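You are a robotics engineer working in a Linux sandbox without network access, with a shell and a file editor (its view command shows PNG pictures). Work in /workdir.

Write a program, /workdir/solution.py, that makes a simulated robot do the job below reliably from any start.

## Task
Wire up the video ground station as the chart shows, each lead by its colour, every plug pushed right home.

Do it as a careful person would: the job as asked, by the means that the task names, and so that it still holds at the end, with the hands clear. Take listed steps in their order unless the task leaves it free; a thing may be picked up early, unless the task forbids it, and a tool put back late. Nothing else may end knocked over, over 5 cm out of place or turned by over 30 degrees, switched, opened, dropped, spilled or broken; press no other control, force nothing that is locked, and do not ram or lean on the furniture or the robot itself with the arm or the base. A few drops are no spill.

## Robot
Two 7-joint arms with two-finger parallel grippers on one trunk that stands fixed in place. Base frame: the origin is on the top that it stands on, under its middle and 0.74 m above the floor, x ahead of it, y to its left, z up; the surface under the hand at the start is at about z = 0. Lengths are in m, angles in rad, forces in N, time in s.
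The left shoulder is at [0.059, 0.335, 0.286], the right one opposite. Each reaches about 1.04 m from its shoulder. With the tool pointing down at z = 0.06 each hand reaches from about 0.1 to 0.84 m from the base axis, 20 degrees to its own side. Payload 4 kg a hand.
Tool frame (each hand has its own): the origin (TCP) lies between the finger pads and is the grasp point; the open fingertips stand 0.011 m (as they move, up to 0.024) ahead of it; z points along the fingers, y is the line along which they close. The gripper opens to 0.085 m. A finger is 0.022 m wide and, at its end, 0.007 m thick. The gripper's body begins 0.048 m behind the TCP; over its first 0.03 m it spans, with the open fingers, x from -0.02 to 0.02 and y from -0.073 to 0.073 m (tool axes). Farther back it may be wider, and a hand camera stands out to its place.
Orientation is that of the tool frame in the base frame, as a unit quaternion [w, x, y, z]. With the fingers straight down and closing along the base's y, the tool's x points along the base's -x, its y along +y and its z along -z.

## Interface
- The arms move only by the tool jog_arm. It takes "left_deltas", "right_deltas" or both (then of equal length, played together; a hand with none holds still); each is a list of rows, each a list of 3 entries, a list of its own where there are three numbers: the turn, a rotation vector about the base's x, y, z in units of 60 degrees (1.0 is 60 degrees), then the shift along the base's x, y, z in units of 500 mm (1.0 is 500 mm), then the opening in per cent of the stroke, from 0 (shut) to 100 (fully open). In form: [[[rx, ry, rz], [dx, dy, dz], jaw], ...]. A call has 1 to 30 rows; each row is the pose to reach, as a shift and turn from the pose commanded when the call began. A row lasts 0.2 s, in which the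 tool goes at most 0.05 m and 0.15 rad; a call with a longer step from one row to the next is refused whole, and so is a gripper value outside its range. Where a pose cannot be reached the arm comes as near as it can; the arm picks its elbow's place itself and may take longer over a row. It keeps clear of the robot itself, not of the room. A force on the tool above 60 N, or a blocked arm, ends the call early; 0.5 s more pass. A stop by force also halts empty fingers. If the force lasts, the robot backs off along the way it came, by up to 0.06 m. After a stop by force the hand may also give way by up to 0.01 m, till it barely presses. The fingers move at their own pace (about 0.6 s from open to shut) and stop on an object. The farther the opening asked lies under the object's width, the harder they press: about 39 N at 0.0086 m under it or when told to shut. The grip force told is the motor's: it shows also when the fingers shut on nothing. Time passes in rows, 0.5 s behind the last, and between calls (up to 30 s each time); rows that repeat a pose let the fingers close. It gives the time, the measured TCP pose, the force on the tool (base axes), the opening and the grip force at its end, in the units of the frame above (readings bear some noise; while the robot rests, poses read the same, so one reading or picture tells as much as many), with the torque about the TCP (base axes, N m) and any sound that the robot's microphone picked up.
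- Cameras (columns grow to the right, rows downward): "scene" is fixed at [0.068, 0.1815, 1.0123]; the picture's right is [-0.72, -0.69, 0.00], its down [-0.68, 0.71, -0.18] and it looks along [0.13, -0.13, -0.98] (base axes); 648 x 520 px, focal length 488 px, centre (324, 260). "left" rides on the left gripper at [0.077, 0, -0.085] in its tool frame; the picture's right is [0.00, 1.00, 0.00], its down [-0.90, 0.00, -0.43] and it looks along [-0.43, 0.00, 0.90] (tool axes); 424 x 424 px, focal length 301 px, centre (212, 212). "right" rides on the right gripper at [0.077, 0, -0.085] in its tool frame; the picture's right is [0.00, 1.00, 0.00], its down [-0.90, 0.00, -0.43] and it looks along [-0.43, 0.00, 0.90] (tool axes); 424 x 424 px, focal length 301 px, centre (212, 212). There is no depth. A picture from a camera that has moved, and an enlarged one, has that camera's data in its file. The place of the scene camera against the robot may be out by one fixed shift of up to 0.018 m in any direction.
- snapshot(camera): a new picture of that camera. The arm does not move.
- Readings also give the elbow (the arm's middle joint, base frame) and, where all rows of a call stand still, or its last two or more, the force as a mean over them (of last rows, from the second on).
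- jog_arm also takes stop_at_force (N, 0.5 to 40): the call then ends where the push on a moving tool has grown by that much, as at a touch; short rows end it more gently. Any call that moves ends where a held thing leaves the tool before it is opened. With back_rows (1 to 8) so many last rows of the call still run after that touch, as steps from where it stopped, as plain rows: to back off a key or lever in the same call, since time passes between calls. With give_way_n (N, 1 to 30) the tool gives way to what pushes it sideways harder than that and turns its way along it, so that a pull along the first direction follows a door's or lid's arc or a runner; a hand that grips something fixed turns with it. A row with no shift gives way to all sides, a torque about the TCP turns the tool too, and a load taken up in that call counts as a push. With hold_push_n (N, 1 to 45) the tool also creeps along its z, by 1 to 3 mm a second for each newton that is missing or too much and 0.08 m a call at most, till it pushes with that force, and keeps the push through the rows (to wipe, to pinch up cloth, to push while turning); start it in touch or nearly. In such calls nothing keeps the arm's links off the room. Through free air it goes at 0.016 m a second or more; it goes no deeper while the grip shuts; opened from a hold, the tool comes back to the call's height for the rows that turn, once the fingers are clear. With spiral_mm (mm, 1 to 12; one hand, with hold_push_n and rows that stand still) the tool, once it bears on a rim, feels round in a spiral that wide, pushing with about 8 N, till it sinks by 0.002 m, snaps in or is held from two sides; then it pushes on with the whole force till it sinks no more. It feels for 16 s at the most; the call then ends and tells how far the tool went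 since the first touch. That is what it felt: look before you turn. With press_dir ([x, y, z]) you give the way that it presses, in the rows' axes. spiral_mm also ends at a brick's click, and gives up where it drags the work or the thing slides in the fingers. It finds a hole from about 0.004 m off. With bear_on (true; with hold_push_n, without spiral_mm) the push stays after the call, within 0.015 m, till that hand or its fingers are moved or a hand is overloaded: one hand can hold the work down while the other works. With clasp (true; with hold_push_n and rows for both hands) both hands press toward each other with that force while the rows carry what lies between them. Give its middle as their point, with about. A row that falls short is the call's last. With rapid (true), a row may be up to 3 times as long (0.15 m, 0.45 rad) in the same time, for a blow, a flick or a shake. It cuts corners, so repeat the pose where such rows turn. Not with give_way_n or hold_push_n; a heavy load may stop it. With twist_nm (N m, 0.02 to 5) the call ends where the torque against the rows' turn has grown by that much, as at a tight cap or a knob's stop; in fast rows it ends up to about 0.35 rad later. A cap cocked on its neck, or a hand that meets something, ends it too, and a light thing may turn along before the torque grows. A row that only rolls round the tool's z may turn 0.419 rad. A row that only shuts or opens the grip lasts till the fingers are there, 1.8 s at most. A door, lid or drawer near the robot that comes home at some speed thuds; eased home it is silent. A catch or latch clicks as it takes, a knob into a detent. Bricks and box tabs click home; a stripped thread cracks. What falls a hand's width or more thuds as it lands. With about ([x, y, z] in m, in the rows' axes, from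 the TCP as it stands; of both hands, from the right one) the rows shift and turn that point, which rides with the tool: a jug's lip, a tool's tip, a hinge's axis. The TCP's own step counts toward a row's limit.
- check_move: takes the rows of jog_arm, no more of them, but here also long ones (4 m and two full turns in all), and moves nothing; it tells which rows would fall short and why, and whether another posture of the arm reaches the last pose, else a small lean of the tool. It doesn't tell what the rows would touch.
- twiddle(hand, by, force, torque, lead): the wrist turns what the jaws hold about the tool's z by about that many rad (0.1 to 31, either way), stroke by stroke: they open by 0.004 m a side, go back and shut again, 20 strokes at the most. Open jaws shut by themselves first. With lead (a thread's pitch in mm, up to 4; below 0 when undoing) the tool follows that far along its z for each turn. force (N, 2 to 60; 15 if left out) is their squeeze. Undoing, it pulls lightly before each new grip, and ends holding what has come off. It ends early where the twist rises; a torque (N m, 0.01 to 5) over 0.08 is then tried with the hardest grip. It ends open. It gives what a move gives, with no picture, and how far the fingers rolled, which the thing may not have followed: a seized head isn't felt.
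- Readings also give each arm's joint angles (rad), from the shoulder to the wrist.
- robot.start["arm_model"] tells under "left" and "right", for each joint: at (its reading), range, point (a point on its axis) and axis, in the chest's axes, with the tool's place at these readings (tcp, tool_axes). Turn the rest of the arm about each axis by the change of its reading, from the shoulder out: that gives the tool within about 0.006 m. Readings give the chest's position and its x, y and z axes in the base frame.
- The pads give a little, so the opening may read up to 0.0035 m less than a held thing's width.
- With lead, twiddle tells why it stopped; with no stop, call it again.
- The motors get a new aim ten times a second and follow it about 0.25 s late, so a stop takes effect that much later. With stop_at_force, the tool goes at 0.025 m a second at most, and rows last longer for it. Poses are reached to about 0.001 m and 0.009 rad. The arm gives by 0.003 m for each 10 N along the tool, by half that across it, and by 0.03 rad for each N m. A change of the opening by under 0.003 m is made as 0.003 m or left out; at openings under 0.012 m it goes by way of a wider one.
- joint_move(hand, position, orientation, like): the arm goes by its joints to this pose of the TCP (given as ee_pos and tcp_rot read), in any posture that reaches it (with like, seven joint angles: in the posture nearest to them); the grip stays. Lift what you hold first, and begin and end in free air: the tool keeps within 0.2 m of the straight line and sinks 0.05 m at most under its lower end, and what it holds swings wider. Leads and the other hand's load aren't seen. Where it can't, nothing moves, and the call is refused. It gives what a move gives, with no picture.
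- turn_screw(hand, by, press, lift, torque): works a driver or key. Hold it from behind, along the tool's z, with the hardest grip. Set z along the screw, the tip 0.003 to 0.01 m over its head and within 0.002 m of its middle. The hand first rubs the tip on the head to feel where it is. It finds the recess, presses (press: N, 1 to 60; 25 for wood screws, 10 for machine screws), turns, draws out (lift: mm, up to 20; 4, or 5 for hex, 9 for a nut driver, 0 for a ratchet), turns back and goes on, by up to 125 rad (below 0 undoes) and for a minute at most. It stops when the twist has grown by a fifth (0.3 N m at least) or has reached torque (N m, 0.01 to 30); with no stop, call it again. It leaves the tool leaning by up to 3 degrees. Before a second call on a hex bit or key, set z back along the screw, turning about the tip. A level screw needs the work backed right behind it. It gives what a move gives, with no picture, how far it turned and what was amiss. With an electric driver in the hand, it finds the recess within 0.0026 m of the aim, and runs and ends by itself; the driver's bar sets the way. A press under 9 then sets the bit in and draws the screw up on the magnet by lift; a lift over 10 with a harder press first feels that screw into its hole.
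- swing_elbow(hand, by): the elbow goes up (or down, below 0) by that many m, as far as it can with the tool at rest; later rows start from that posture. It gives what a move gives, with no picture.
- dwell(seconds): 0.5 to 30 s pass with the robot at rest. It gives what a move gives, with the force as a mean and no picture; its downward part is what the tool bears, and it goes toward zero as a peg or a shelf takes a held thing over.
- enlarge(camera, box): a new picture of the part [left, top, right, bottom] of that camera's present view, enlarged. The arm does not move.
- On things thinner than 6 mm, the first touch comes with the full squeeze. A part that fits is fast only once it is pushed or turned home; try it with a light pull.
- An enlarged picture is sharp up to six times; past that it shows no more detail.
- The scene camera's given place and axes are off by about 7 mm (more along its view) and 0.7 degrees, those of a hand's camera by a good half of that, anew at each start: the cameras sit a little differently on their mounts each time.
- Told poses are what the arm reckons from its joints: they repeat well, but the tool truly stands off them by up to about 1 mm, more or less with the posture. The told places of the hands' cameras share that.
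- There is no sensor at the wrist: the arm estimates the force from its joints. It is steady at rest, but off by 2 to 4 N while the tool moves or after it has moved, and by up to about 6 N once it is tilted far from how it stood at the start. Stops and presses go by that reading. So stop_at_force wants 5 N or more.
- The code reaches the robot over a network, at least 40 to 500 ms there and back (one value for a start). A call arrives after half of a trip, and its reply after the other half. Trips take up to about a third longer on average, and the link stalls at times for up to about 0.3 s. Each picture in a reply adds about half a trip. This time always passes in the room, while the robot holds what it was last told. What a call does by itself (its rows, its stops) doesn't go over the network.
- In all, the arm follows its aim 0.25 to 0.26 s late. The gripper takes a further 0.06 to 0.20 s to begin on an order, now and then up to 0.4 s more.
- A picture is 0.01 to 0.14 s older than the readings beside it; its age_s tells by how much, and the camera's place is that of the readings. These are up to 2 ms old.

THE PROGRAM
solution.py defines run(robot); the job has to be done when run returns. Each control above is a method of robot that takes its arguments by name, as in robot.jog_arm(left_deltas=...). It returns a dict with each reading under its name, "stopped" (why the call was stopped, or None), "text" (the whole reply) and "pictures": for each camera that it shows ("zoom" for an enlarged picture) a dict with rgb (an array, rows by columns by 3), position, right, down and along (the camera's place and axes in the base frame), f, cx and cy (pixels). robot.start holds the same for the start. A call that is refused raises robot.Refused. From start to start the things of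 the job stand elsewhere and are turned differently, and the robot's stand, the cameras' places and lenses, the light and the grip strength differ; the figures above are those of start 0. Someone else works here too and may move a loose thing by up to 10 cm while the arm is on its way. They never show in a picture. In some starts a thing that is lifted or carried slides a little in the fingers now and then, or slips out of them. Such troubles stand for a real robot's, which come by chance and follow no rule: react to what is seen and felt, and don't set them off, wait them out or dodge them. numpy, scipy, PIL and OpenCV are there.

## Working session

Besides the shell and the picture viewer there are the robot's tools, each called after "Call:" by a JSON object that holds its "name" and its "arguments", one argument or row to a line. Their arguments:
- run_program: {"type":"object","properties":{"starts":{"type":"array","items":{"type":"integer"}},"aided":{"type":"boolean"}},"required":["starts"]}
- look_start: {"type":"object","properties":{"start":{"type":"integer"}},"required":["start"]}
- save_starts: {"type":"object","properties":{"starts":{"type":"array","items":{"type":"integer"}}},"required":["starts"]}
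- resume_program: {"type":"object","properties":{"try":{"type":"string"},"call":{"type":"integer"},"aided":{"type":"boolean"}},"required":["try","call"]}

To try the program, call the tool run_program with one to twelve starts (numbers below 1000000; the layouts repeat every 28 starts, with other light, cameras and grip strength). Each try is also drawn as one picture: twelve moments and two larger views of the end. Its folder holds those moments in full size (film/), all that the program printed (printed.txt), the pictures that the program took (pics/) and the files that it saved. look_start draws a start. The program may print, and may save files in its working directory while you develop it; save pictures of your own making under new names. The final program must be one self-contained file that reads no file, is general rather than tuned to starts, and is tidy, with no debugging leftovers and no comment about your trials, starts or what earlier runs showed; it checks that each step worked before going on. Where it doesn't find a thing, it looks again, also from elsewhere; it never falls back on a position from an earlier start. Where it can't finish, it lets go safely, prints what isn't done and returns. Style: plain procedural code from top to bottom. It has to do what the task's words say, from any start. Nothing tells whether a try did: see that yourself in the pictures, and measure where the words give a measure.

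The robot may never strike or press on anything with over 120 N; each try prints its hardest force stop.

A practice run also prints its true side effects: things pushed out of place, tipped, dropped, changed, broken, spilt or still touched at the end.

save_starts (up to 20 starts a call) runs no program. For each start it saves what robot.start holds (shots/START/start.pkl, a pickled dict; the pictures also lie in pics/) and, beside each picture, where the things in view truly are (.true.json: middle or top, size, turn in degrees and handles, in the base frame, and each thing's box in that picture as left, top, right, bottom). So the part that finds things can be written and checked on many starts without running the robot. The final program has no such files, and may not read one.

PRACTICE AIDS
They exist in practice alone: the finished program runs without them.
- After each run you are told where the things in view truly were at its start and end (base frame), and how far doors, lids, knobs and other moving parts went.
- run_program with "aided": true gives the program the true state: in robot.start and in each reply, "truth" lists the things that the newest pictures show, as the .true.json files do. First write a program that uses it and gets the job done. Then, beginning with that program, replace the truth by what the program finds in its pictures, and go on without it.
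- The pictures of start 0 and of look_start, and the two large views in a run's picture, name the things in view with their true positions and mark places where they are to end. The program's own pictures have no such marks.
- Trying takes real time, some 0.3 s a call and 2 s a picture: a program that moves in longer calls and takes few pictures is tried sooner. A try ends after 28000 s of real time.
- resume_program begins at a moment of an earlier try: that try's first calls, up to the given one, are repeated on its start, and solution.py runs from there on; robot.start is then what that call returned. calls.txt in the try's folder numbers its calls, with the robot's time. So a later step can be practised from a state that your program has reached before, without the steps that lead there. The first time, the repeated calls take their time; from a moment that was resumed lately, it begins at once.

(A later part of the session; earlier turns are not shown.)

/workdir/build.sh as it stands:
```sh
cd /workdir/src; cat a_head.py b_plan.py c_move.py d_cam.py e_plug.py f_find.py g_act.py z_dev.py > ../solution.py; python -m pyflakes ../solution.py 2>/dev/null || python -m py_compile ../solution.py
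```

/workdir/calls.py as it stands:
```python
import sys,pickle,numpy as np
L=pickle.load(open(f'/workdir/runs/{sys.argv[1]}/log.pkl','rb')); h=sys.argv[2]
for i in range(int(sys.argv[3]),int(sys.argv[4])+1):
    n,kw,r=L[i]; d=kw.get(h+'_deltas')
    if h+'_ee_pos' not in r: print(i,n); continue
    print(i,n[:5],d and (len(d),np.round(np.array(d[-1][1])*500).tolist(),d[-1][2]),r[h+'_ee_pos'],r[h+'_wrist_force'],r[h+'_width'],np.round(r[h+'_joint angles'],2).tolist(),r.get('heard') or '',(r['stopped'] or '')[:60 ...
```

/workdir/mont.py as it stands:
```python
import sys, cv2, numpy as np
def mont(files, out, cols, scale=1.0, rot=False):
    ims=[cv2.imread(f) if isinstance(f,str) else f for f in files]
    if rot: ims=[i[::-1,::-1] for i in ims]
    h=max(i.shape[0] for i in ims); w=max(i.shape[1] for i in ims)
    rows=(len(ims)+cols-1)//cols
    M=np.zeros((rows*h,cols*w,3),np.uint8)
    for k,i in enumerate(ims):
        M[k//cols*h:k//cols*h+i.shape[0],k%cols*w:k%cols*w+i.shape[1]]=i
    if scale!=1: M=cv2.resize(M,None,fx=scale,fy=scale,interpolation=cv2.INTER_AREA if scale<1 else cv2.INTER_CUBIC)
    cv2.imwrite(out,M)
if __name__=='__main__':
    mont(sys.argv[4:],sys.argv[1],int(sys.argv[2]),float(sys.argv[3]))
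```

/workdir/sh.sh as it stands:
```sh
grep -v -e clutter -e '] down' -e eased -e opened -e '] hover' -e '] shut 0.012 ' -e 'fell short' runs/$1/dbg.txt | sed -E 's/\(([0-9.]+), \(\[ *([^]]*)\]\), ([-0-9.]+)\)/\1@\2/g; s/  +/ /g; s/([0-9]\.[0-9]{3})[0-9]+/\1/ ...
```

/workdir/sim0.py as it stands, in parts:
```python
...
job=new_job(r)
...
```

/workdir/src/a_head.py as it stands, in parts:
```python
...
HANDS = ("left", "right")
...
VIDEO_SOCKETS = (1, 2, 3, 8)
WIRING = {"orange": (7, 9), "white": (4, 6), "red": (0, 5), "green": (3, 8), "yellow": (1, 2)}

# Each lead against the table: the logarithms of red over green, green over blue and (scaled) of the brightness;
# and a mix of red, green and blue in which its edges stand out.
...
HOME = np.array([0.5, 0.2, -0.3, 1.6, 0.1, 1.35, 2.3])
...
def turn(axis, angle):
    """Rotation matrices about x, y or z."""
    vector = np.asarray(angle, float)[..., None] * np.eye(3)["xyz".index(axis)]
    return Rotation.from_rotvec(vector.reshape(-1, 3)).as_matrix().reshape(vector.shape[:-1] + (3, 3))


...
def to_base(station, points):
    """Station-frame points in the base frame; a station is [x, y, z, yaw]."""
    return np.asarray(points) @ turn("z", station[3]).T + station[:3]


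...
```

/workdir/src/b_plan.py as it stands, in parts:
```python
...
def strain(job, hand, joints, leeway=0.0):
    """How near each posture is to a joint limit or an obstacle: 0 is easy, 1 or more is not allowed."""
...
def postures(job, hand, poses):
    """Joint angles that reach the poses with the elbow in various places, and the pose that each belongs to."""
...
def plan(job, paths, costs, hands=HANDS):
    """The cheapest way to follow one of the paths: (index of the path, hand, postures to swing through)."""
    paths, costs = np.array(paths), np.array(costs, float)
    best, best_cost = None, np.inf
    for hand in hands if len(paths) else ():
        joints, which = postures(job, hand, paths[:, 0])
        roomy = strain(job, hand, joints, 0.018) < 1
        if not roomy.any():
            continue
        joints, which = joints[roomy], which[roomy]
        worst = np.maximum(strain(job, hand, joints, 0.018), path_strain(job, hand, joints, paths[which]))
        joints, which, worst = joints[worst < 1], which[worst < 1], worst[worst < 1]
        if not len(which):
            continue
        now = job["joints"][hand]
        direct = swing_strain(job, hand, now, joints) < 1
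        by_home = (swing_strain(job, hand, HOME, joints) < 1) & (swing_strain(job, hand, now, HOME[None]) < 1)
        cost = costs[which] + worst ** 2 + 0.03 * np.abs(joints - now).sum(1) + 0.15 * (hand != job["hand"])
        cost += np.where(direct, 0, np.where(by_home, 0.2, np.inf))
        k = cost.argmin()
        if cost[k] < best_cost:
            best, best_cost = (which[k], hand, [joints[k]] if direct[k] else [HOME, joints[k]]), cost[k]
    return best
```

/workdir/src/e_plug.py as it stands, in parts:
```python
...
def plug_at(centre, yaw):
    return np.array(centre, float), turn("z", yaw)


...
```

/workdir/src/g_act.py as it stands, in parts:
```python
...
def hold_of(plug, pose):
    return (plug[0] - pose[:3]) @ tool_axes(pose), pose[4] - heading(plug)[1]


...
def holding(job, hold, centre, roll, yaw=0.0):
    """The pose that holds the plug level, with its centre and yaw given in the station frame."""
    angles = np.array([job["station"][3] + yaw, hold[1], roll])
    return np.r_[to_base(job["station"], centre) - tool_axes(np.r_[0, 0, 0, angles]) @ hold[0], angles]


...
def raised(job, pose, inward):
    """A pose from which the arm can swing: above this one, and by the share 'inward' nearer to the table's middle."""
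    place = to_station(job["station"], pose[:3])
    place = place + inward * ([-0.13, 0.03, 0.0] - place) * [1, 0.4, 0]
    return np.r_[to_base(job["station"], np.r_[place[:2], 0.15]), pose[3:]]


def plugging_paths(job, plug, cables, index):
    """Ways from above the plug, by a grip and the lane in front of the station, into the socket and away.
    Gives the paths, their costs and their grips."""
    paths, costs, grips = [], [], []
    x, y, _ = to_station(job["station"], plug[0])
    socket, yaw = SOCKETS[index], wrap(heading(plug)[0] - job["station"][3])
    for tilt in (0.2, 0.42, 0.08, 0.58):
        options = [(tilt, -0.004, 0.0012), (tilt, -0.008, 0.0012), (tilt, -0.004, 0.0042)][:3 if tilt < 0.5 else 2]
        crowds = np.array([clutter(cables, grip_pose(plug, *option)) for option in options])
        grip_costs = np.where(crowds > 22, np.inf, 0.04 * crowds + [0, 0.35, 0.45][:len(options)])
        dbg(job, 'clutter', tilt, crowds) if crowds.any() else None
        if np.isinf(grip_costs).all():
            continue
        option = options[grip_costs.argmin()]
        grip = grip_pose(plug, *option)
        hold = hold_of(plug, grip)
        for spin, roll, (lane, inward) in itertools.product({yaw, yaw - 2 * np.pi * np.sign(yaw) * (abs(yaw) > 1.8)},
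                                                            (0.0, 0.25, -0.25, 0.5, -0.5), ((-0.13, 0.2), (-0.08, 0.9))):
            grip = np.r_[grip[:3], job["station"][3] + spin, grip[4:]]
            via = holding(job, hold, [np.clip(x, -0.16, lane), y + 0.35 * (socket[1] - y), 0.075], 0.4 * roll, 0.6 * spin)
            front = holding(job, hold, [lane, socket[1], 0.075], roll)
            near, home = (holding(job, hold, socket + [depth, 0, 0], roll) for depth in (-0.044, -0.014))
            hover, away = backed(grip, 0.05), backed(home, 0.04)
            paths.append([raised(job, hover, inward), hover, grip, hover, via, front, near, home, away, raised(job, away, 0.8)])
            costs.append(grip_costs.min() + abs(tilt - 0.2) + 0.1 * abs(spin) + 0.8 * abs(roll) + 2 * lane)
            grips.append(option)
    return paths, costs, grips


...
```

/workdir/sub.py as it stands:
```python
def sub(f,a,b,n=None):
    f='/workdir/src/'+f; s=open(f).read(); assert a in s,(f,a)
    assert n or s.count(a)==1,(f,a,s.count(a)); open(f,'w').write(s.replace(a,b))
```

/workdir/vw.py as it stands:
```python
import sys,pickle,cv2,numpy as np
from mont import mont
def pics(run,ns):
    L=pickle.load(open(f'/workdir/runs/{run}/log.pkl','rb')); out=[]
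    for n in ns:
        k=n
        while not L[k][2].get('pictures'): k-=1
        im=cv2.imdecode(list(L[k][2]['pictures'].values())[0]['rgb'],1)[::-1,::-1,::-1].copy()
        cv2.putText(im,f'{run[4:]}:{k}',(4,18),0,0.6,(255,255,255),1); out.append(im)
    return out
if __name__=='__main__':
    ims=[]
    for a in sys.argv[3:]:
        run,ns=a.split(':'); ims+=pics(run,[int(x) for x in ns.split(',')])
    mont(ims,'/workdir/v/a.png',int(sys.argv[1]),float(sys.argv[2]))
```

View /workdir/v/a.png

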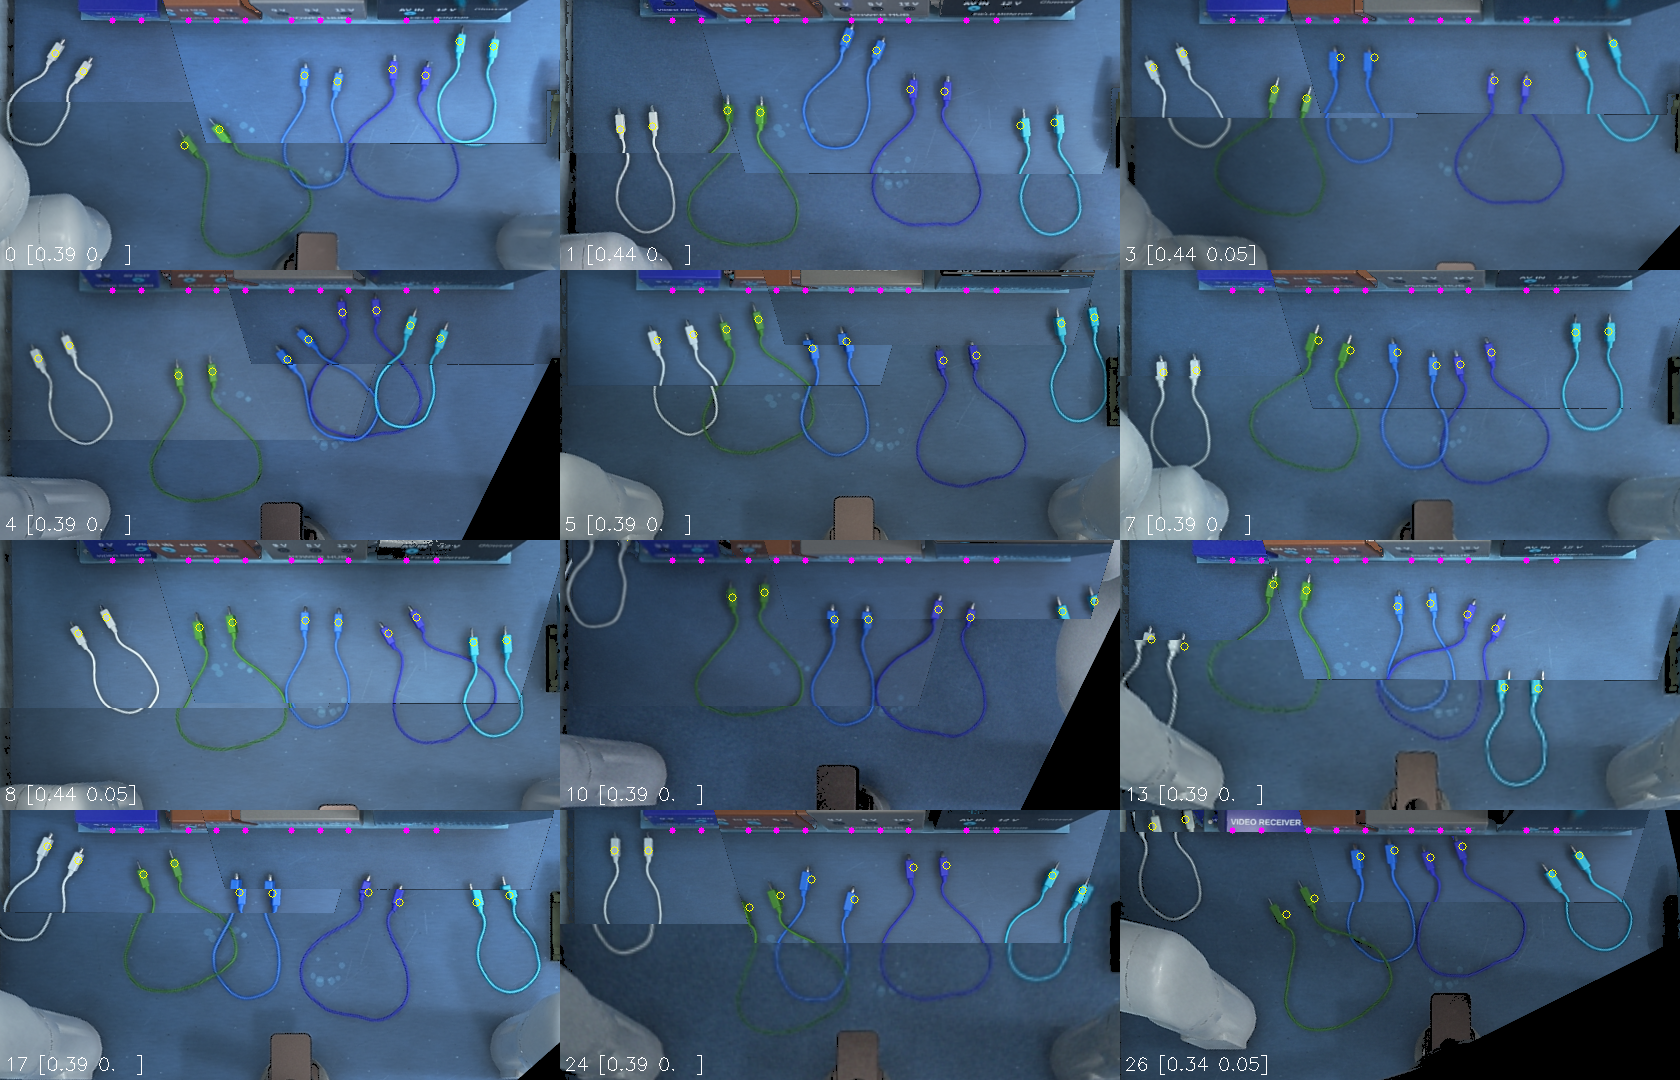

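```bash
cd /workdir && for s in 13 17 10; do echo == $s; bash sh.sh 013_start$s | grep -e '#' -e TROUBLE -e 'plug_in' -e 'shift' -e drag -e 'push.*None' | cut -c1-110; done; for s in 7 24 26; do echo == $s; bash sh.sh 013_start$s | grep -e '#' -e TROUBLE -e 'plug_in' -e 'shift' -e drag -e 'push.*None' -e 'measure yellow'| cut -c1-125 | head -24; done
```

```text
== 13
[45] plug_in orange 7 40 ('left', (0.2, -0.004, 0.001), 0.030, 0.0)
[77] plug_in orange 9 30 ('left', (0.42, -0.004, 0.001), 0.347, 0.0)
[106] plug_in white 6 40 ('right', (0.2, -0.004, 0.001), -0.207, 0.0)
[129] plug_in white 4 30 ('right', (0.2, -0.004, 0.004), 1.665, 0.5)
[158] plug_in red 0 20 False
[164] plug_in red 5 0 False
[165] shift red [-0.138 -0.091 0. ] 16 ('left', (0.3, -0.01, 0.001, 0.0))
[188] plug_in red 0 40 ('right', (0.08, -0.004, 0.001), 0.552, 0.0)
[234] drag red [-0.087 0.038 0. ] 140 ('right', ([ 0.303, 0.003, 0.024, -0.035, 0. , 0. ]), -0.188)
 # 245 joint_move pop | 
[253] plug_in red 5 10 ('right', (0.08, -0.004, 0.001), -1.538, 0.0)
[262] push 7.0 None [-0.9 0. 0.2] 0.011
[266] push 6.9 None [-1.3 2.2 -0.8] 0.011
[269] push 6.5 None [-1.5 1.7 -0.8] 0.011
[270] TROUBLE red the plug did not go in
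[292] push -7.4 None [-12.7 -1.5 5.7] 0.0
[314] plug_in red 5 40 ('right', (0.2, -0.004, 0.001), -0.563, 0.0)
[338] plug_in green 8 40 ('right', (0.42, -0.004, 0.001), 0.370, -0.5)
[364] plug_in green 3 40 ('left', (0.58, -0.004, 0.001), 0.856, 0.25)
[400] plug_in yellow 1 0 False
[406] plug_in yellow 2 0 False
[406] shift yellow [-0.159 -0.184 0. ] 4 False
[406] shift yellow [-0.159 -0.184 0. ] 0 False
[409] drag yellow [-0.159 -0.184 0. ] 152 ('left', ([ 0.166, -0.156, 0.024, 0.69 , 0. , 0. ]), -0.188)
[441] plug_in yellow 1 40 ('left', (0.2, -0.004, 0.001), 1.195, 0.5)
[481] plug_in yellow 2 20 ('right', (0.42, -0.004, 0.004), -1.884, 0.0)
[518] push -7.5 None [-14.4 -1. 4.3] 0.0
[542] push -7.5 None [-17.2 -0.3 4.2] 0.0
[567] push -7.4 None [-14.3 0. 3.1] 0.0
== 17
[32] plug_in orange 9 40 ('left', (0.42, -0.004, 0.001), -0.039, 0.0)
[58] plug_in orange 7 10 ('left', (0.42, -0.004, 0.004), 1.082, 0.0)
[84] plug_in white 6 40 False
[90] plug_in white 4 40 False
[90] shift white [-0.102 0.257 0. ] 96 False
[90] shift white [-0.102 0.257 0. ] 76 False
[96] drag white [-0.102 0.257 0. ] 164 ('right', ([ 0.247, 0.363, 0.026, -0.446, -0.35 , 0. ]), 0.521)
[117] plug_in white 6 0 False
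[125] plug_in white 4 40 ('right', (0.2, -0.004, 0.001), 0.720, 0.0)
[147] plug_in white 6 0 False
[147] shift white [-0.144 0.197 0. ] 0 False
[150] drag white [-0.144 0.197 0. ] 52 ('right', ([0.275, 0.173, 0.024, 0.957, 0. , 0. ]), 0.052)
[170] plug_in white 6 40 ('left', (0.42, -0.004, 0.001), 1.599, 0.0)
[196] plug_in red 0 40 ('right', (0.2, -0.004, 0.001), -0.299, 0.0)
 # 204 jog_arm pop | 
[228] push -6.6 None [-20. -0.2 5.1] 0.0
[250] plug_in red 5 40 ('right', (0.2, -0.004, 0.001), -1.410, 0.0)
[281] plug_in green 8 10 False
[287] plug_in green 3 0 False
[290] shift green [-0.123 0.179 0. ] 52 ('right', (0.0, 0.0, 0.001, 0.0))
[309] plug_in green 8 40 False
[316] plug_in green 3 40 ('right', (0.2, -0.004, 0.001), -0.153, 0.0)
[340] plug_in green 8 40 ('right', (0.42, -0.004, 0.001), -1.187, -0.5)
[349] push 12.7 None [-3.3 1.3 3.9] 0.012
[375] plug_in yellow 1 40 ('left', (0.2, -0.004, 0.001), 0.223, 0.5)
[410] plug_in yellow 2 40 ('right', (0.2, -0.004, 0.001), -1.427, 0.0)
== 10
[33] plug_in orange 9 40 ('left', (0.42, -0.004, 0.001), -0.118, 0.0)
[59] plug_in orange 7 40 ('left', (0.2, -0.004, 0.001), 1.099, 0.0)
[85] plug_in white 6 0 False
[91] plug_in white 4 40 False
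[91] shift white [-0.081 0.257 0. ] 0 False
[91] shift white [-0.081 0.257 0. ] 76 False
[97] drag white [-0.081 0.257 0. ] 160 ('right', ([0.349, 0.353, 0.026, 0.156, 0.35 , 0. ]), 0.282)
[118] plug_in white 6 40 ('right', (0.2, -0.004, 0.001), 0.487, 0.0)
[146] plug_in white 4 30 ('left', (0.42, -0.004, 0.004), 1.570, 0.25)
[173] plug_in red 0 40 ('right', (0.2, -0.004, 0.001), -0.249, 0.0)
[199] plug_in red 5 40 ('right', (0.2, -0.004, 0.001), -1.268, 0.0)
[222] plug_in green 8 40 ('right', (0.42, -0.004, 0.001), -0.068, -0.5)
[245] plug_in green 3 40 ('right', (0.2, -0.004, 0.001), 0.524, 0.0)
[276] plug_in yellow 1 40 ('left', (0.2, -0.004, 0.001), 0.306, 0.5)
[300] plug_in yellow 2 0 False
[300] shift yellow [-0.102 0.038 0. ] 0 False
[306] drag yellow [-0.102 0.038 0. ] 136 ('right', ([ 0.202, 0.109, 0.026, -1.438, 0.35 , 0. ]), 2.589)
[324] plug_in yellow 2 0 False
[324] shift yellow [-0.108 0.041 0. ] 0 False
[327] drag yellow [-0.108 0.041 0. ] 100 ('right', ([ 0.312, 0.04 , 0.024, -1.36 , 0. , 0. ]), -0.248)
[346] plug_in yellow 2 40 ('right', (0.2, -0.004, 0.001), -1.192, 0.0)
== 7
[33] plug_in orange 9 40 ('left', (0.42, -0.004, 0.001), 0.000, 0.0)
[56] plug_in orange 7 40 ('left', (0.2, -0.004, 0.001), 1.091, 0.0)
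[86] plug_in white 6 40 ('right', (0.2, -0.004, 0.001), 0.051, 0.0)
[112] plug_in white 4 30 ('left', (0.42, -0.004, 0.004), 1.600, 0.25)
[136] plug_in red 0 0 False
[143] plug_in red 5 40 ('left', (0.2, -0.004, 0.001), 0.224, 0.0)
[164] plug_in red 0 0 False
[164] shift red [-0.174 -0.01 0. ] 0 False
[167] drag red [-0.174 -0.01 0. ] 152 ('left', ([ 0.226, -0.062, 0.024, -0.459, 0. , 0. ]), -0.188)
[187] plug_in red 0 40 ('right', (0.2, -0.004, 0.001), -0.124, 0.0)
[209] plug_in green 8 40 ('right', (0.42, -0.004, 0.001), -0.308, -0.5)
[233] plug_in green 3 40 ('right', (0.2, -0.004, 0.001), 0.326, 0.0)
[262] measure yellow right 0.95 (([ 0.325, -0.232, 0.006]), ([ 0.795, -0.89 ])) ERR [ 0.2 0.8 -0.5] yaw -0.2 pitch -0.9 (tilt
[266] plug_in yellow 1 40 ('left', (0.2, -0.004, 0.001), 0.013, 0.5)
[297] measure yellow left 0.67 (([ 0.262, -0.055, 0.008]), ([-84.029, -5.108])) ERR [ 0.1 -1.1 -0.2] yaw -1.0 pitch -5.1 (til
[297] plug_in yellow 2 0 False
[297] shift yellow [-0.09 0.032 0. ] 0 False
[299] drag yellow [-0.09 0.032 0. ] 0 False
[299] TROUBLE yellow no hand can get at the yellow lead
[313] measure yellow left 0.69 (([ 0.262, -0.055, 0.008]), ([-84.252, -4.493])) ERR [ 0.1 -1.2 -0.4] yaw -1.3 pitch -4.5 (til
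[313] plug_in yellow 2 0 False
[313] shift yellow [-0.09 0.032 0. ] 0 False
[315] drag yellow [-0.09 0.032 0. ] 0 False
[315] TROUBLE yellow no hand can get at the yellow lead
== 24
[34] plug_in orange 9 40 ('left', (0.42, -0.004, 0.001), -0.245, 0.0)
[59] plug_in orange 7 40 ('left', (0.2, -0.004, 0.001), 1.177, 0.0)
[86] plug_in white 6 40 ('right', (0.2, -0.004, 0.001), 0.005, 0.0)
[111] plug_in white 4 0 False
[112] shift white [-0.117 0.071 0. ] 32 ('right', (0.0, 0.01, 0.001, 3.141))
[131] plug_in white 4 40 ('right', (0.2, -0.004, 0.001), 0.703, 0.0)
[159] plug_in red 0 0 False
[169] plug_in red 5 40 ('left', (0.2, -0.004, 0.001), 0.074, 0.0)
[197] plug_in red 0 0 False
[197] shift red [-0.093 -0.118 0. ] 0 False
[200] drag red [-0.093 -0.118 0. ] 108 ('left', ([ 0.254, -0.045, 0.024, -0.854, 0. , 0. ]), 0.127)
[219] plug_in red 0 0 False
[219] shift red [-0.081 -0.193 0. ] 0 False
[222] drag red [-0.081 -0.193 0. ] 108 ('left', ([ 0.209, -0.17 , 0.024, 0.263, 0. , 0. ]), 0.112)
[241] plug_in red 0 20 False
[242] shift red [-0.084 -0.142 0. ] 36 ('left', (0.0, 0.0, 0.001, 0.0))
[264] plug_in red 0 40 ('left', (0.2, -0.004, 0.001), -0.027, 0.5)
[288] plug_in green 8 40 ('left', (0.42, -0.004, 0.001), 0.452, 0.0)
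[328] plug_in green 3 0 False
[328] shift green [-0.162 0.173 0. ] 0 False
[331] drag green [-0.162 0.173 0. ] 152 ('right', ([0.229, 0.139, 0.024, 0.147, 0. , 0. ]), -0.188)
 # 341 joint_move thud | 
[349] plug_in green 3 30 ('right', (0.42, -0.004, 0.004), 0.916, 0.0)
[376] measure yellow right 0.98 (([ 0.319, -0.286, 0.006]), ([-28.463, -0.152])) ERR [-1.2 1.1 0. ] yaw 0.5 pitch -0.2 (tilt 
== 26
[33] plug_in orange 9 40 ('left', (0.42, -0.004, 0.001), 0.141, 0.0)
[57] plug_in orange 7 40 ('left', (0.2, -0.004, 0.001), 1.111, 0.0)
[82] plug_in white 6 30 False
[92] plug_in white 4 40 False
[92] shift white [-0.081 0.227 0. ] 16 False
[92] shift white [-0.081 0.227 0. ] 76 False
[96] drag white [-0.081 0.227 0. ] 156 ('right', ([ 0.291, 0.38 , 0.026, -2.456, -0.35 , 0. ]), 0.221)
[114] plug_in white 6 40 ('right', (0.2, -0.004, 0.001), 0.595, 0.0)
[136] plug_in white 4 0 False
[137] shift white [-0.117 0.11 0. ] 24 ('right', (-0.3, 0.01, 0.001, 3.141))
[156] plug_in white 4 40 ('right', (0.2, -0.004, 0.001), 1.059, 0.0)
[178] plug_in red 0 0 False
[184] plug_in red 5 0 False
[184] shift red [-0.084 0.005 0. ] 0 False
[184] shift red [-0.084 0.005 0. ] 0 False
[187] drag red [-0.084 0.005 0. ] 112 ('right', ([0.178, 0.045, 0.024, 3.03 , 0. , 0. ]), 0.262)
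[205] plug_in red 0 40 ('right', (0.2, -0.004, 0.001), -0.042, 0.25)
[227] plug_in red 5 20 False
[227] shift red [-0.081 0.029 0. ] 4 False
[230] drag red [-0.081 0.029 0. ] 156 ('right', ([0.257, 0.009, 0.024, 0.172, 0. , 0. ]), -0.128)
[247] plug_in red 5 0 False
[247] shift red [-0.192 0.11 0. ] 0 False
[250] drag red [-0.192 0.11 0. ] 120 ('right', ([0.249, 0.12 , 0.024, 0.936, 0. , 0. ]), -0.128)
[268] plug_in red 5 40 ('right', (0.2, -0.004, 0.001), -0.615, 0.0)
```

```bash
cd /workdir && python vw.py 4 1.0 013_start7:288,295,299,250 013_start13:230,234,400,470 013_start26:400,401 013_start24:420,421 && ls runs/013_start7 runs/013_start7/film
```

```text
runs/013_start7:
calls.txt
dbg.txt
film
film.png
jobs.pkl
log.pkl
pics
printed.txt
solution.py

runs/013_start7/film:
00_0s.png
01_54s.png
02_93s.png
03_154s.png
04_248s.png
05_391s.png
06_538s.png
07_740s.png
08_918s.png
09_1135s.png
10_1329s.png
11_1555s.png
```

View /workdir/v/a.png

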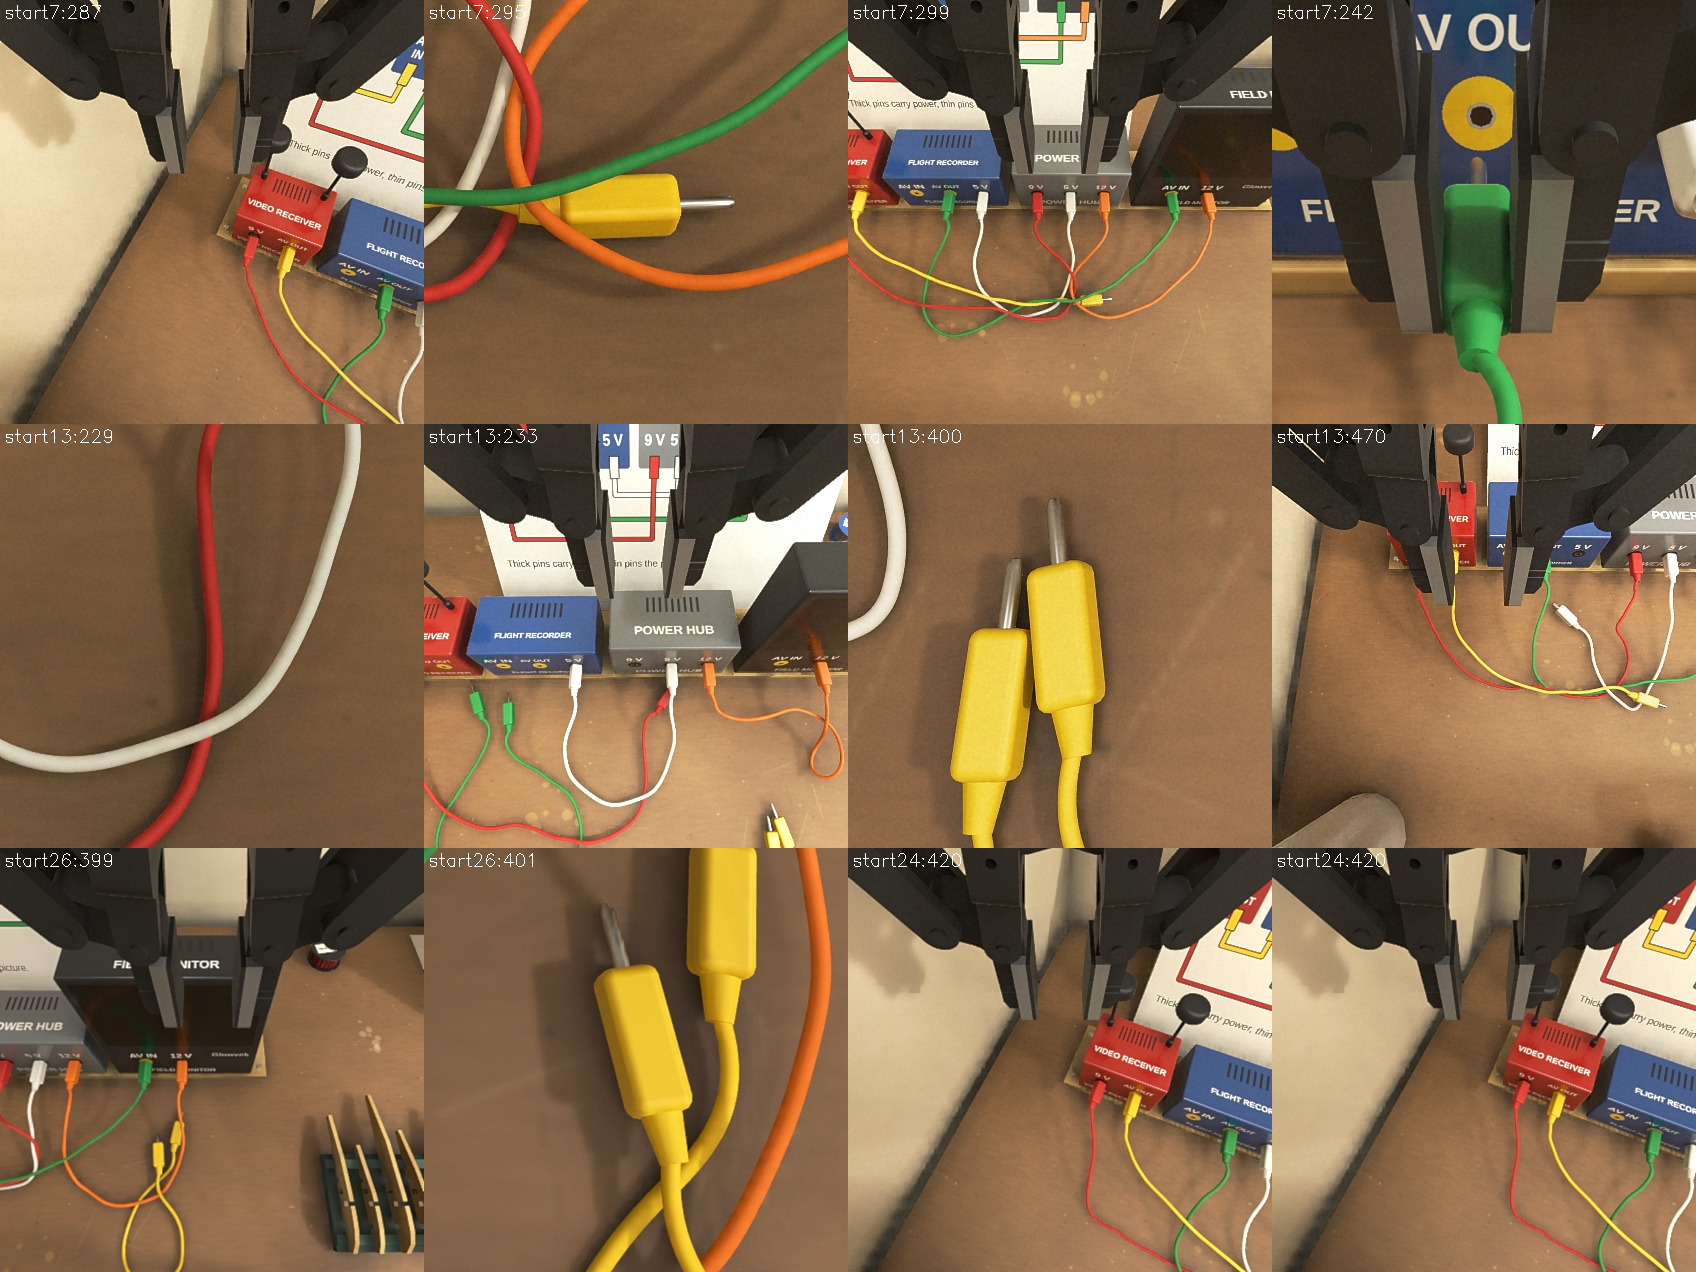

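```bash
cd /workdir && cat > reach3.py <<'E'
from sim0 import *
job['station']=np.array([0.39,0,0,0.])
print(np.array(job['model']['right']['range']))
for z in (0.4,0.5,0.6):
  for x in (0.22,0.3):
    for hand in HANDS:
      row=f'z{z} x{x} {hand[0]}: '
      for y in (-0.25,-0.1,0.05,0.2,0.32):
        opts=list(itertools.product((0,0.8,-0.8),(0.2,0.6,1.0)))
        P=np.array([[x,y,z,a,t,0] for a,t in opts]); J,w=postures(job,hand,P)
        s=strain(job,hand,J) if len(J) else np.zeros(0)
        row+=' '.join(''.join(('.' if not (s[w==k]<1).any() else str(int(s[w==k].min()*10))) for k in range(a,a+3)) for a in (0,3,6))+' | '
      print(row)
E
python reach3.py
```

```text
[[-3.054  3.054]
 [-2.199  2.199]
 [-3.054  3.054]
 [ 0.035  2.531]
 [-3.054  3.054]
 [-2.042  2.042]
 [-3.054  3.054]]
z0.4 x0.22 l: 86. ... 03. | 0.. 1.. 07. | 0.. 08. 6.. | 3.. 04. 00. | 0.. 00. 4.. | 
z0.4 x0.22 r: 003 004 00. | 067 007 07. | 0.. 030 0.. | 07. 04. ... | ... .0. ... | 
z0.4 x0.3 l: .06 ... 000 | 00. 29. 000 | 00. 009 60. | 23. 002 00. | 00. 000 4.. | 
z0.4 x0.3 r: 006 004 000 | 007 006 006 | 00. 000 04. | 108 002 ... | ..9 .00 ... | 
z0.5 x0.22 l: ... ... .3. | 8.. ... 07. | 3.. 9.. 5.. | 3.. 77. 20. | 8.. 66. 6.. | 
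z0.5 x0.22 r: 300 303 73. | 267 000 ... | 5.. 030 ... | ... .4. ... | ... .1. ... | 
z0.5 x0.3 l: ..9 ... .00 | 91. ... 204 | 00. 99. 702 | 11. 41. 00. | 30. 200 4.. | 
z0.5 x0.3 r: 000 000 300 | 007 200 74. | 51. 000 ... | .69 .02 ... | ... .20 ... | 
z0.6 x0.22 l: ... ... ... | ... ... .7. | ... ... ... | ... ... .7. | ... ... ... | 
z0.6 x0.22 r: .64 .1. ... | .67 .00 ... | ... .30 ... | ... .4. ... | ... ... ... | 
z0.6 x0.3 l: ... ... ..0 | ... ... .03 | .4. ... .50 | .0. ... .1. | .0. .20 ... | 
z0.6 x0.3 r: .00 .00 .99 | .07 .00 ... | .7. .00 ... | ... .02 ... | ... ..0 ... | 
```

```bash
cd /workdir && python calls.py 013_start24 right 330 343 | cut -c1-150; python calls.py 013_start13 right 234 246 | cut -c1-150; python vw.py 4 1.0 013_start24:329,342,346,348 013_start13:233,246,250,252
```

```text
330 snapshot
331 joint None [0.2469, 0.1128, 0.1496] [-0.1, -0.2, -1.3] 0.0208 [1.01, 0.58, -0.25, 1.62, 0.17, 0.96, 1.97]  
332 jog_a (3, [-17.0, 26.0, -76.0], 25) [0.2299, 0.1385, 0.0742] [-1.5, 0.1, -0.8] 0.0208 [1.08, 0.73, -0.23, 1.64, 0.22, 0.8, 1.89]  
333 jog_a (2, [-0.0, 0.0, -28.0], 25) [0.2294, 0.1386, 0.0453] [-2.6, 0.5, -0.8] 0.0208 [1.08, 0.78, -0.23, 1.65, 0.23, 0.74, 1.88]  
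334 jog_a (3, [0.0, 0.0, -22.0], 25) [0.2293, 0.1392, 0.024] [0.1, 0.6, -0.7] 0.0208 [1.1, 0.82, -0.19, 1.66, 0.23, 0.69, 1.88]  
335 jog_a (1, [0.0, 0.0, 0.0], 0) [0.2294, 0.1392, 0.0242] [0.2, 0.4, -0.6] 0.0028 [1.1, 0.82, -0.19, 1.66, 0.23, 0.69, 1.88]  
336 jog_a (7, [-54.0, 45.0, 51.0], 0) [0.1763, 0.1845, 0.0747] [-0.7, -1.0, -0.5] 0.0028 [1.26, 0.77, -0.14, 1.52, 0.13, 0.86, 1.51]  
337 jog_a (5, [-1.0, -1.0, -45.0], 0) [0.1755, 0.1837, 0.0299] [-1.5, -1.0, 1.2] 0.0028 [1.28, 0.84, -0.11, 1.55, 0.12, 0.76, 1.5]  
338 jog_a (1, [0.0, 0.0, 0.0], 25) [0.1753, 0.1832, 0.0296] [-1.5, -1.0, 1.1] 0.0208 [1.28, 0.84, -0.11, 1.55, 0.12, 0.76, 1.5]  
339 jog_a (3, [0.0, 0.0, 45.0], 25) [0.1754, 0.1833, 0.0745] [0.0, 0.4, -1.9] 0.0208 [1.27, 0.77, -0.13, 1.53, 0.12, 0.86, 1.5]  
340 jog_a (2, [17.0, -12.0, 76.0], 25) [0.1924, 0.1721, 0.1508] [-1.3, -1.0, -0.7] 0.0208 [1.23, 0.64, -0.14, 1.48, 0.1, 1.02, 1.57]  
341 joint None [0.2951, 0.0307, 0.3016] [0.0, -0.4, 0.4] 0.0208 [0.77, 0.32, -0.31, 1.5, 0.1, 1.33, 2.05] thud 
342 snapshot
343 joint None [0.3178, 0.247, 0.2387] [-1.1, 1.0, -1.3] 0.0208 [0.92, 0.69, -0.34, 1.15, 0.14, 1.1, 1.92]  
234 joint None [0.2769, 0.0087, 0.1502] [1.0, 2.0, 1.3] 0.0209 [1.02, 0.41, 0.02, 1.89, -0.01, 0.83, 2.11]  
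235 jog_a (3, [26.0, -6.0, -76.0], 25) [0.3039, 0.0031, 0.0734] [-0.3, 2.6, 0.4] 0.0209 [0.93, 0.58, -0.01, 1.94, -0.0, 0.62, 2.18]  
236 jog_a (2, [-1.0, -0.0, -28.0], 25) [0.303, 0.0019, 0.0461] [-1.1, 0.3, 2.4] 0.0209 [0.96, 0.64, 0.02, 1.96, -0.02, 0.55, 2.19]  
237 jog_a (1, [0.0, 1.0, -0.0], 25) [0.3038, 0.0032, 0.0461] [-1.4, 0.2, 1.5] 0.0209 [0.95, 0.64, 0.02, 1.96, -0.02, 0.55, 2.19]  
238 jog_a (3, [-0.0, -0.0, -22.0], 25) [0.3033, 0.0024, 0.0249] [-0.1, 2.1, 4.5] 0.0212 [0.94, 0.68, 0.01, 1.98, -0.02, 0.48, 2.19]  
239 jog_a (1, [0.0, 0.0, 0.0], 0) [0.3034, 0.0022, 0.0248] [-0.5, 0.4, 3.6] 0.002 [0.94, 0.68, 0.01, 1.98, -0.02, 0.48, 2.2]  
240 jog_a (11, [-33.0, 75.0, 51.0], 0) [0.27, 0.0778, 0.0742] [0.5, 0.7, -1.2] 0.002 [1.26, 0.65, 0.24, 1.79, -0.22, 0.72, 1.41]  
241 jog_a (5, [0.0, -0.0, -45.0], 0) [0.2705, 0.0774, 0.0305] [1.5, 1.3, 3.4] 0.002 [1.24, 0.73, 0.23, 1.82, -0.26, 0.61, 1.45]  
242 jog_a (1, [0.0, 0.0, 0.0], 25) [0.2693, 0.0771, 0.0292] [-0.8, 1.9, 2.2] 0.0209 [1.24, 0.74, 0.22, 1.82, -0.26, 0.61, 1.45]  
243 jog_a (4, [0.0, 0.0, 45.0], 25) [0.2702, 0.0774, 0.0741] [-1.7, 1.9, -1.3] 0.0209 [1.25, 0.65, 0.24, 1.79, -0.22, 0.73, 1.42]  
244 jog_a (2, [-2.0, -4.0, 76.0], 25) [0.2691, 0.0731, 0.1502] [2.6, 0.0, -1.3] 0.0209 [1.3, 0.52, 0.3, 1.74, -0.18, 0.91, 1.38]  
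245 joint None [0.2963, 0.0288, 0.3022] [0.7, 2.0, 1.0] 0.0209 [1.31, 0.31, 0.45, 1.53, -0.14, 1.33, 2.3] pop 
246 snapshot
```

View /workdir/v/a.png

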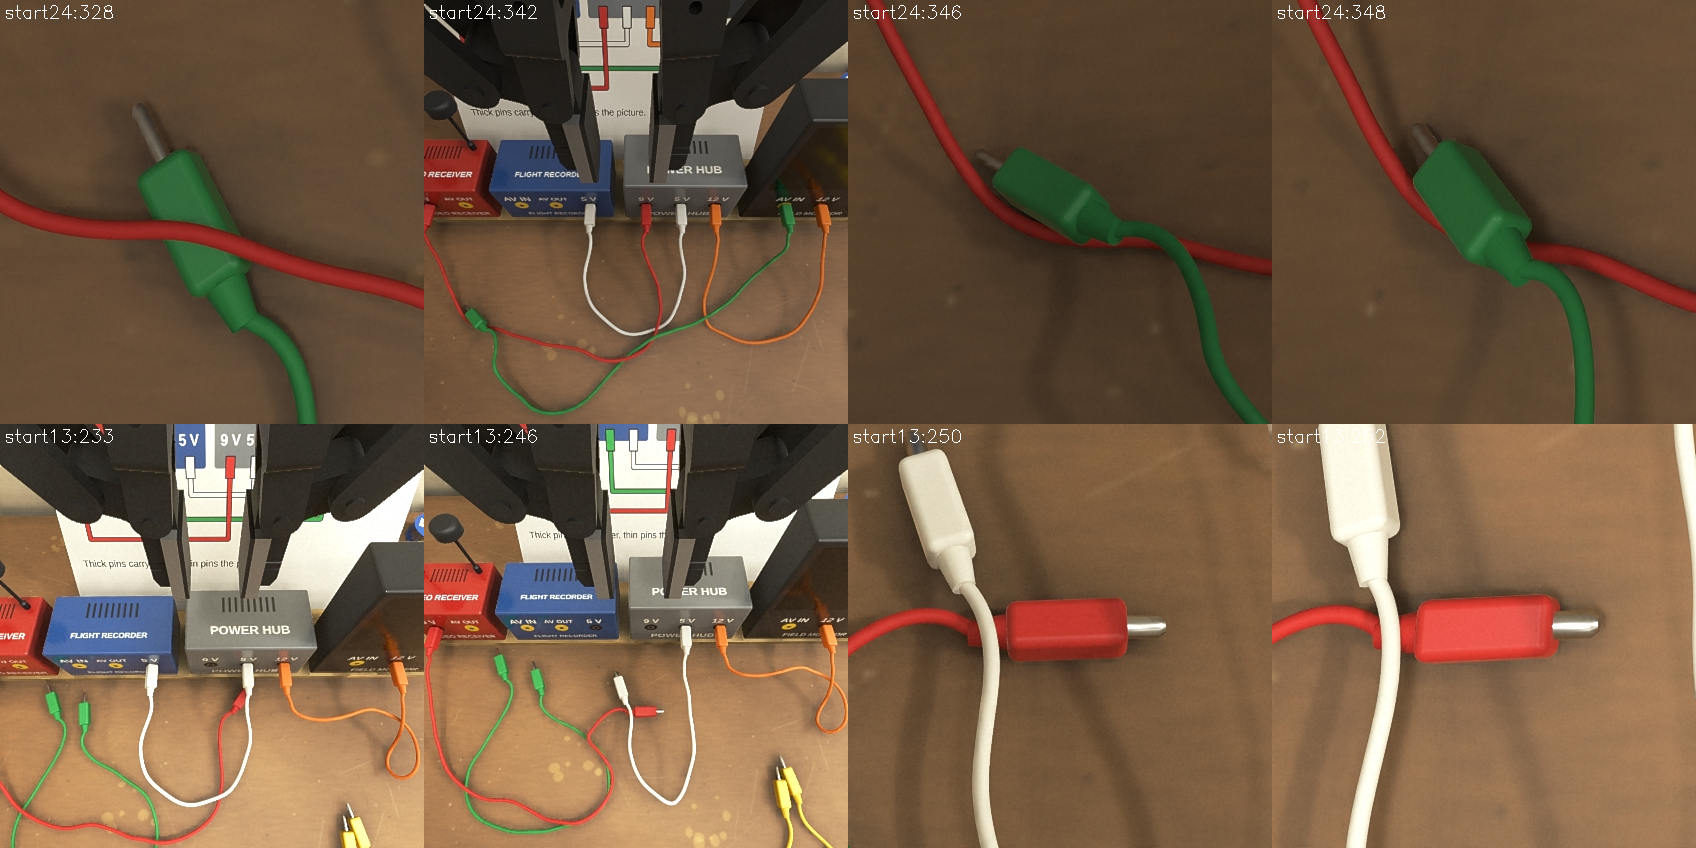

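```bash
cd /workdir && cp -r src src_013 && cat sub.py && python - <<'E'
from sub import sub
sub('a_head.py','''"yellow": (1, 2)}
''','''"yellow": (1, 2)}
CABLE_LENGTHS = {"orange": 0.33, "green": 0.5, "white": 0.29, "red": 0.5, "yellow": 0.28}
''')
sub('a_head.py','''WIRING = {"orange": (7, 9), "white": (4, 6), "red": (0, 5), "green": (3, 8), "yellow": (1, 2)}''',
'''WIRING = {"orange": (9, 7), "green": (8, 3), "white": (4, 6), "red": (5, 0), "yellow": (1, 2)}''')
sub('b_plan.py','''    for hand in hands if len(paths) else ():
        joints, which = postures(job, hand, paths[:, 0])
''','''    for batch, hand in itertools.product(np.split(costs.argsort(), range(40, len(costs), 40)), hands):
        if not len(batch) or costs[batch[0]] > best_cost - 0.2:
            break
        joints, which = postures(job, hand, paths[batch, 0])
''')
sub('b_plan.py','''        joints, which = joints[roomy], which[roomy]
''','''        joints, which = joints[roomy], batch[which[roomy]]
''')
sub('g_act.py','''def plugging_paths(job, plug, cables, index):
    """Ways from above the plug, by a grip and the lane in front of the station, into the socket and away.
    Gives the paths, their costs and their grips."""
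''','''def hoists(job, hold, start, landing, length):
    """Ways to lift a whole lead clear by the held plug, and to lay its other plug down at the landing place
    with its pin to the station. Gives (poses, cost) for each."""
    ways = []
    for share, yaw, nose in [(1.0, 0.0, 0.0), (1.0, 0.0, 0.4), (0.7, 0.0, 0.2)] + list(itertools.product([1.0], (0.8, -0.8), (0.3, 0.65))):
        hang = share * (length + 0.04 + 0.02 * nose)
        tail = turn("z", yaw) @ [0.055 * np.cos(nose), 0, 0]
        places = [start + [0, 0, hang + 0.045], landing + [0.025, 0, hang + 0.045], landing + [0.025, 0, hang],
                  landing + [-0.07, 0, hang - 0.08]]
        ways.append(([holding(job, (hold[0], hold[1] + nose), place + tail, 0.0, yaw) for place in places],
                     4 * (1 - share) + 0.15 * abs(yaw) + 0.2 * nose))
    return ways


def plugging_paths(job, plug, cables, index, hoist=None):
    """Ways from above the plug, by a grip and the lane in front of the station, into the socket and away;
    with hoist (landing place, cable length) the lead is lifted clear on the way. Gives the paths, costs and grips."""
''')
sub('g_act.py','''        hold = hold_of(plug, grip)
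        for spin, roll,''','''        hold = hold_of(plug, grip)
        lifts = hoist and hoists(job, hold, np.array([np.clip(x, -0.17, -0.11), np.clip(y, -0.29, 0.32), 0.0]), *hoist)
        for spin, roll,''')
sub('g_act.py','''            paths.append([raised(job, hover, inward), hover, grip, hover, via, front, near, home, away, raised(job, away, 0.8)])
            costs.append(grip_costs.min() + abs(tilt - 0.2) + 0.1 * abs(spin) + 0.8 * abs(roll) + 2 * lane)
            grips.append(option)
''','''            top = raised(job, hover, inward)
            for poses, cost in [([top] + poses, cost) for poses, cost in lifts] if lifts else [([via], 0.0)]:
                paths.append([top, hover, grip, hover, *poses, front, near, home, away, raised(job, away, 0.8)])
                costs.append(cost + grip_costs.min() + abs(tilt - 0.2) + 0.1 * abs(spin) + 0.8 * abs(roll) + 2 * lane)
                grips.append(option)
''')
E
cat > reach4.py <<'E'
from sim0 import *
from multiprocessing import Pool
NO=np.zeros((0,3))
def one(a):
    st,col,i,land,x,y,yaw=a
    job['station']=np.array([*st,0,0.]); job['joints']={h:HOME for h in HANDS}
    p=plug_at(to_base(job['station'],[x,y,0.006]),yaw); t=time.time()
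    P,C,G=plugging_paths(job,p,NO,i,(np.array([*land,0.]),CABLE_LENGTHS[col])); f=plan(job,P,C)
    if not f: return '   --------- %2.0fs'%(time.time()-t)
    q=P[f[0]]; return '%s z%.2f %+.1f r%+.0f %2.0fs'%(f[1][0],q[5][2],q[5][3],q[-1][5]*4,time.time()-t)
if __name__=='__main__':
  with Pool(4) as Pl:
    for st in ((0.34,0.05),(0.39,0),(0.44,0.1)):
      for col,i,land,pts in (('red',5,(-0.11,0.24),[(-0.19,-0.2,0),(-0.19,-0.2,-1.2),(-0.19,-0.13,0),(-0.14,-0.26,0)]),
                           ('green',8,(-0.11,0.12),[(-0.06,0.12,0),(-0.12,0.2,0.4),(-0.1,0.15,-0.3),(-0.17,0.15,0.6)]),
                           ('white',4,(-0.11,-0.01),[(-0.06,0.3,0),(-0.12,0.33,0.4),(-0.1,0.25,-0.3),(-0.17,0.3,0)]),
                           ('yellow',1,(-0.1,0.19),[(-0.06,-0.25,0),(-0.12,-0.3,0.4),(-0.1,-0.2,-0.3),(-0.17,-0.25,0)])):
        print(st,col.ljust(6),' | '.join(Pl.map(one,[(st,col,i,land,*p) for p in pts])),flush=True)
E
nproc; OMP_NUM_THREADS=1 python reach4.py
```

```text
def sub(f,a,b,n=None):
    f='/workdir/src/'+f; s=open(f).read(); assert a in s,(f,a)
    assert n or s.count(a)==1,(f,a,s.count(a)); open(f,'w').write(s.replace(a,b))
2
(0.34, 0.05) red    l z0.44 +0.0 r+0  3s |    ---------  3s |    ---------  2s |    ---------  3s
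(0.34, 0.05) green     ---------  3s |    ---------  3s |    ---------  3s |    ---------  3s
(0.34, 0.05) white     ---------  1s |    ---------  1s |    ---------  1s |    ---------  1s
(0.34, 0.05) yellow l z0.38 +0.0 r+2  3s |    ---------  1s | l z0.38 +0.0 r+2  3s | l z0.38 +0.0 r+2  3s
(0.39, 0) red    l z0.44 +0.0 r+0  3s | r z0.44 +0.0 r+0  5s | l z0.44 +0.0 r+0  3s |    ---------  3s
(0.39, 0) green     ---------  6s |    ---------  5s | r z0.44 +0.0 r-1  5s |    ---------  5s
(0.39, 0) white  r z0.40 +0.8 r+0  3s | r z0.40 +0.8 r+0  3s | r z0.40 +0.0 r+0  2s |    ---------  1s
(0.39, 0) yellow    ---------  3s |    ---------  3s | l z0.39 +0.0 r+2  2s |    ---------  3s
(0.44, 0.1) red    l z0.44 +0.0 r+0  6s |    ---------  7s | r z0.61 +0.8 r+0  8s | l z0.44 +0.0 r+0  7s
(0.44, 0.1) green  r z0.61 +0.8 r+0  6s |    ---------  5s | r z0.44 +0.0 r+0  5s | r z0.61 +0.8 r+0  5s
(0.44, 0.1) white     ---------  2s | r z0.40 +0.8 r+0  2s |    ---------  2s |    ---------  1s
(0.44, 0.1) yellow l z0.39 +0.8 r+1  6s | l z0.39 +0.0 r+2  5s | r z0.39 +0.0 r+0  4s | l z0.39 +0.8 r+1  5s
```

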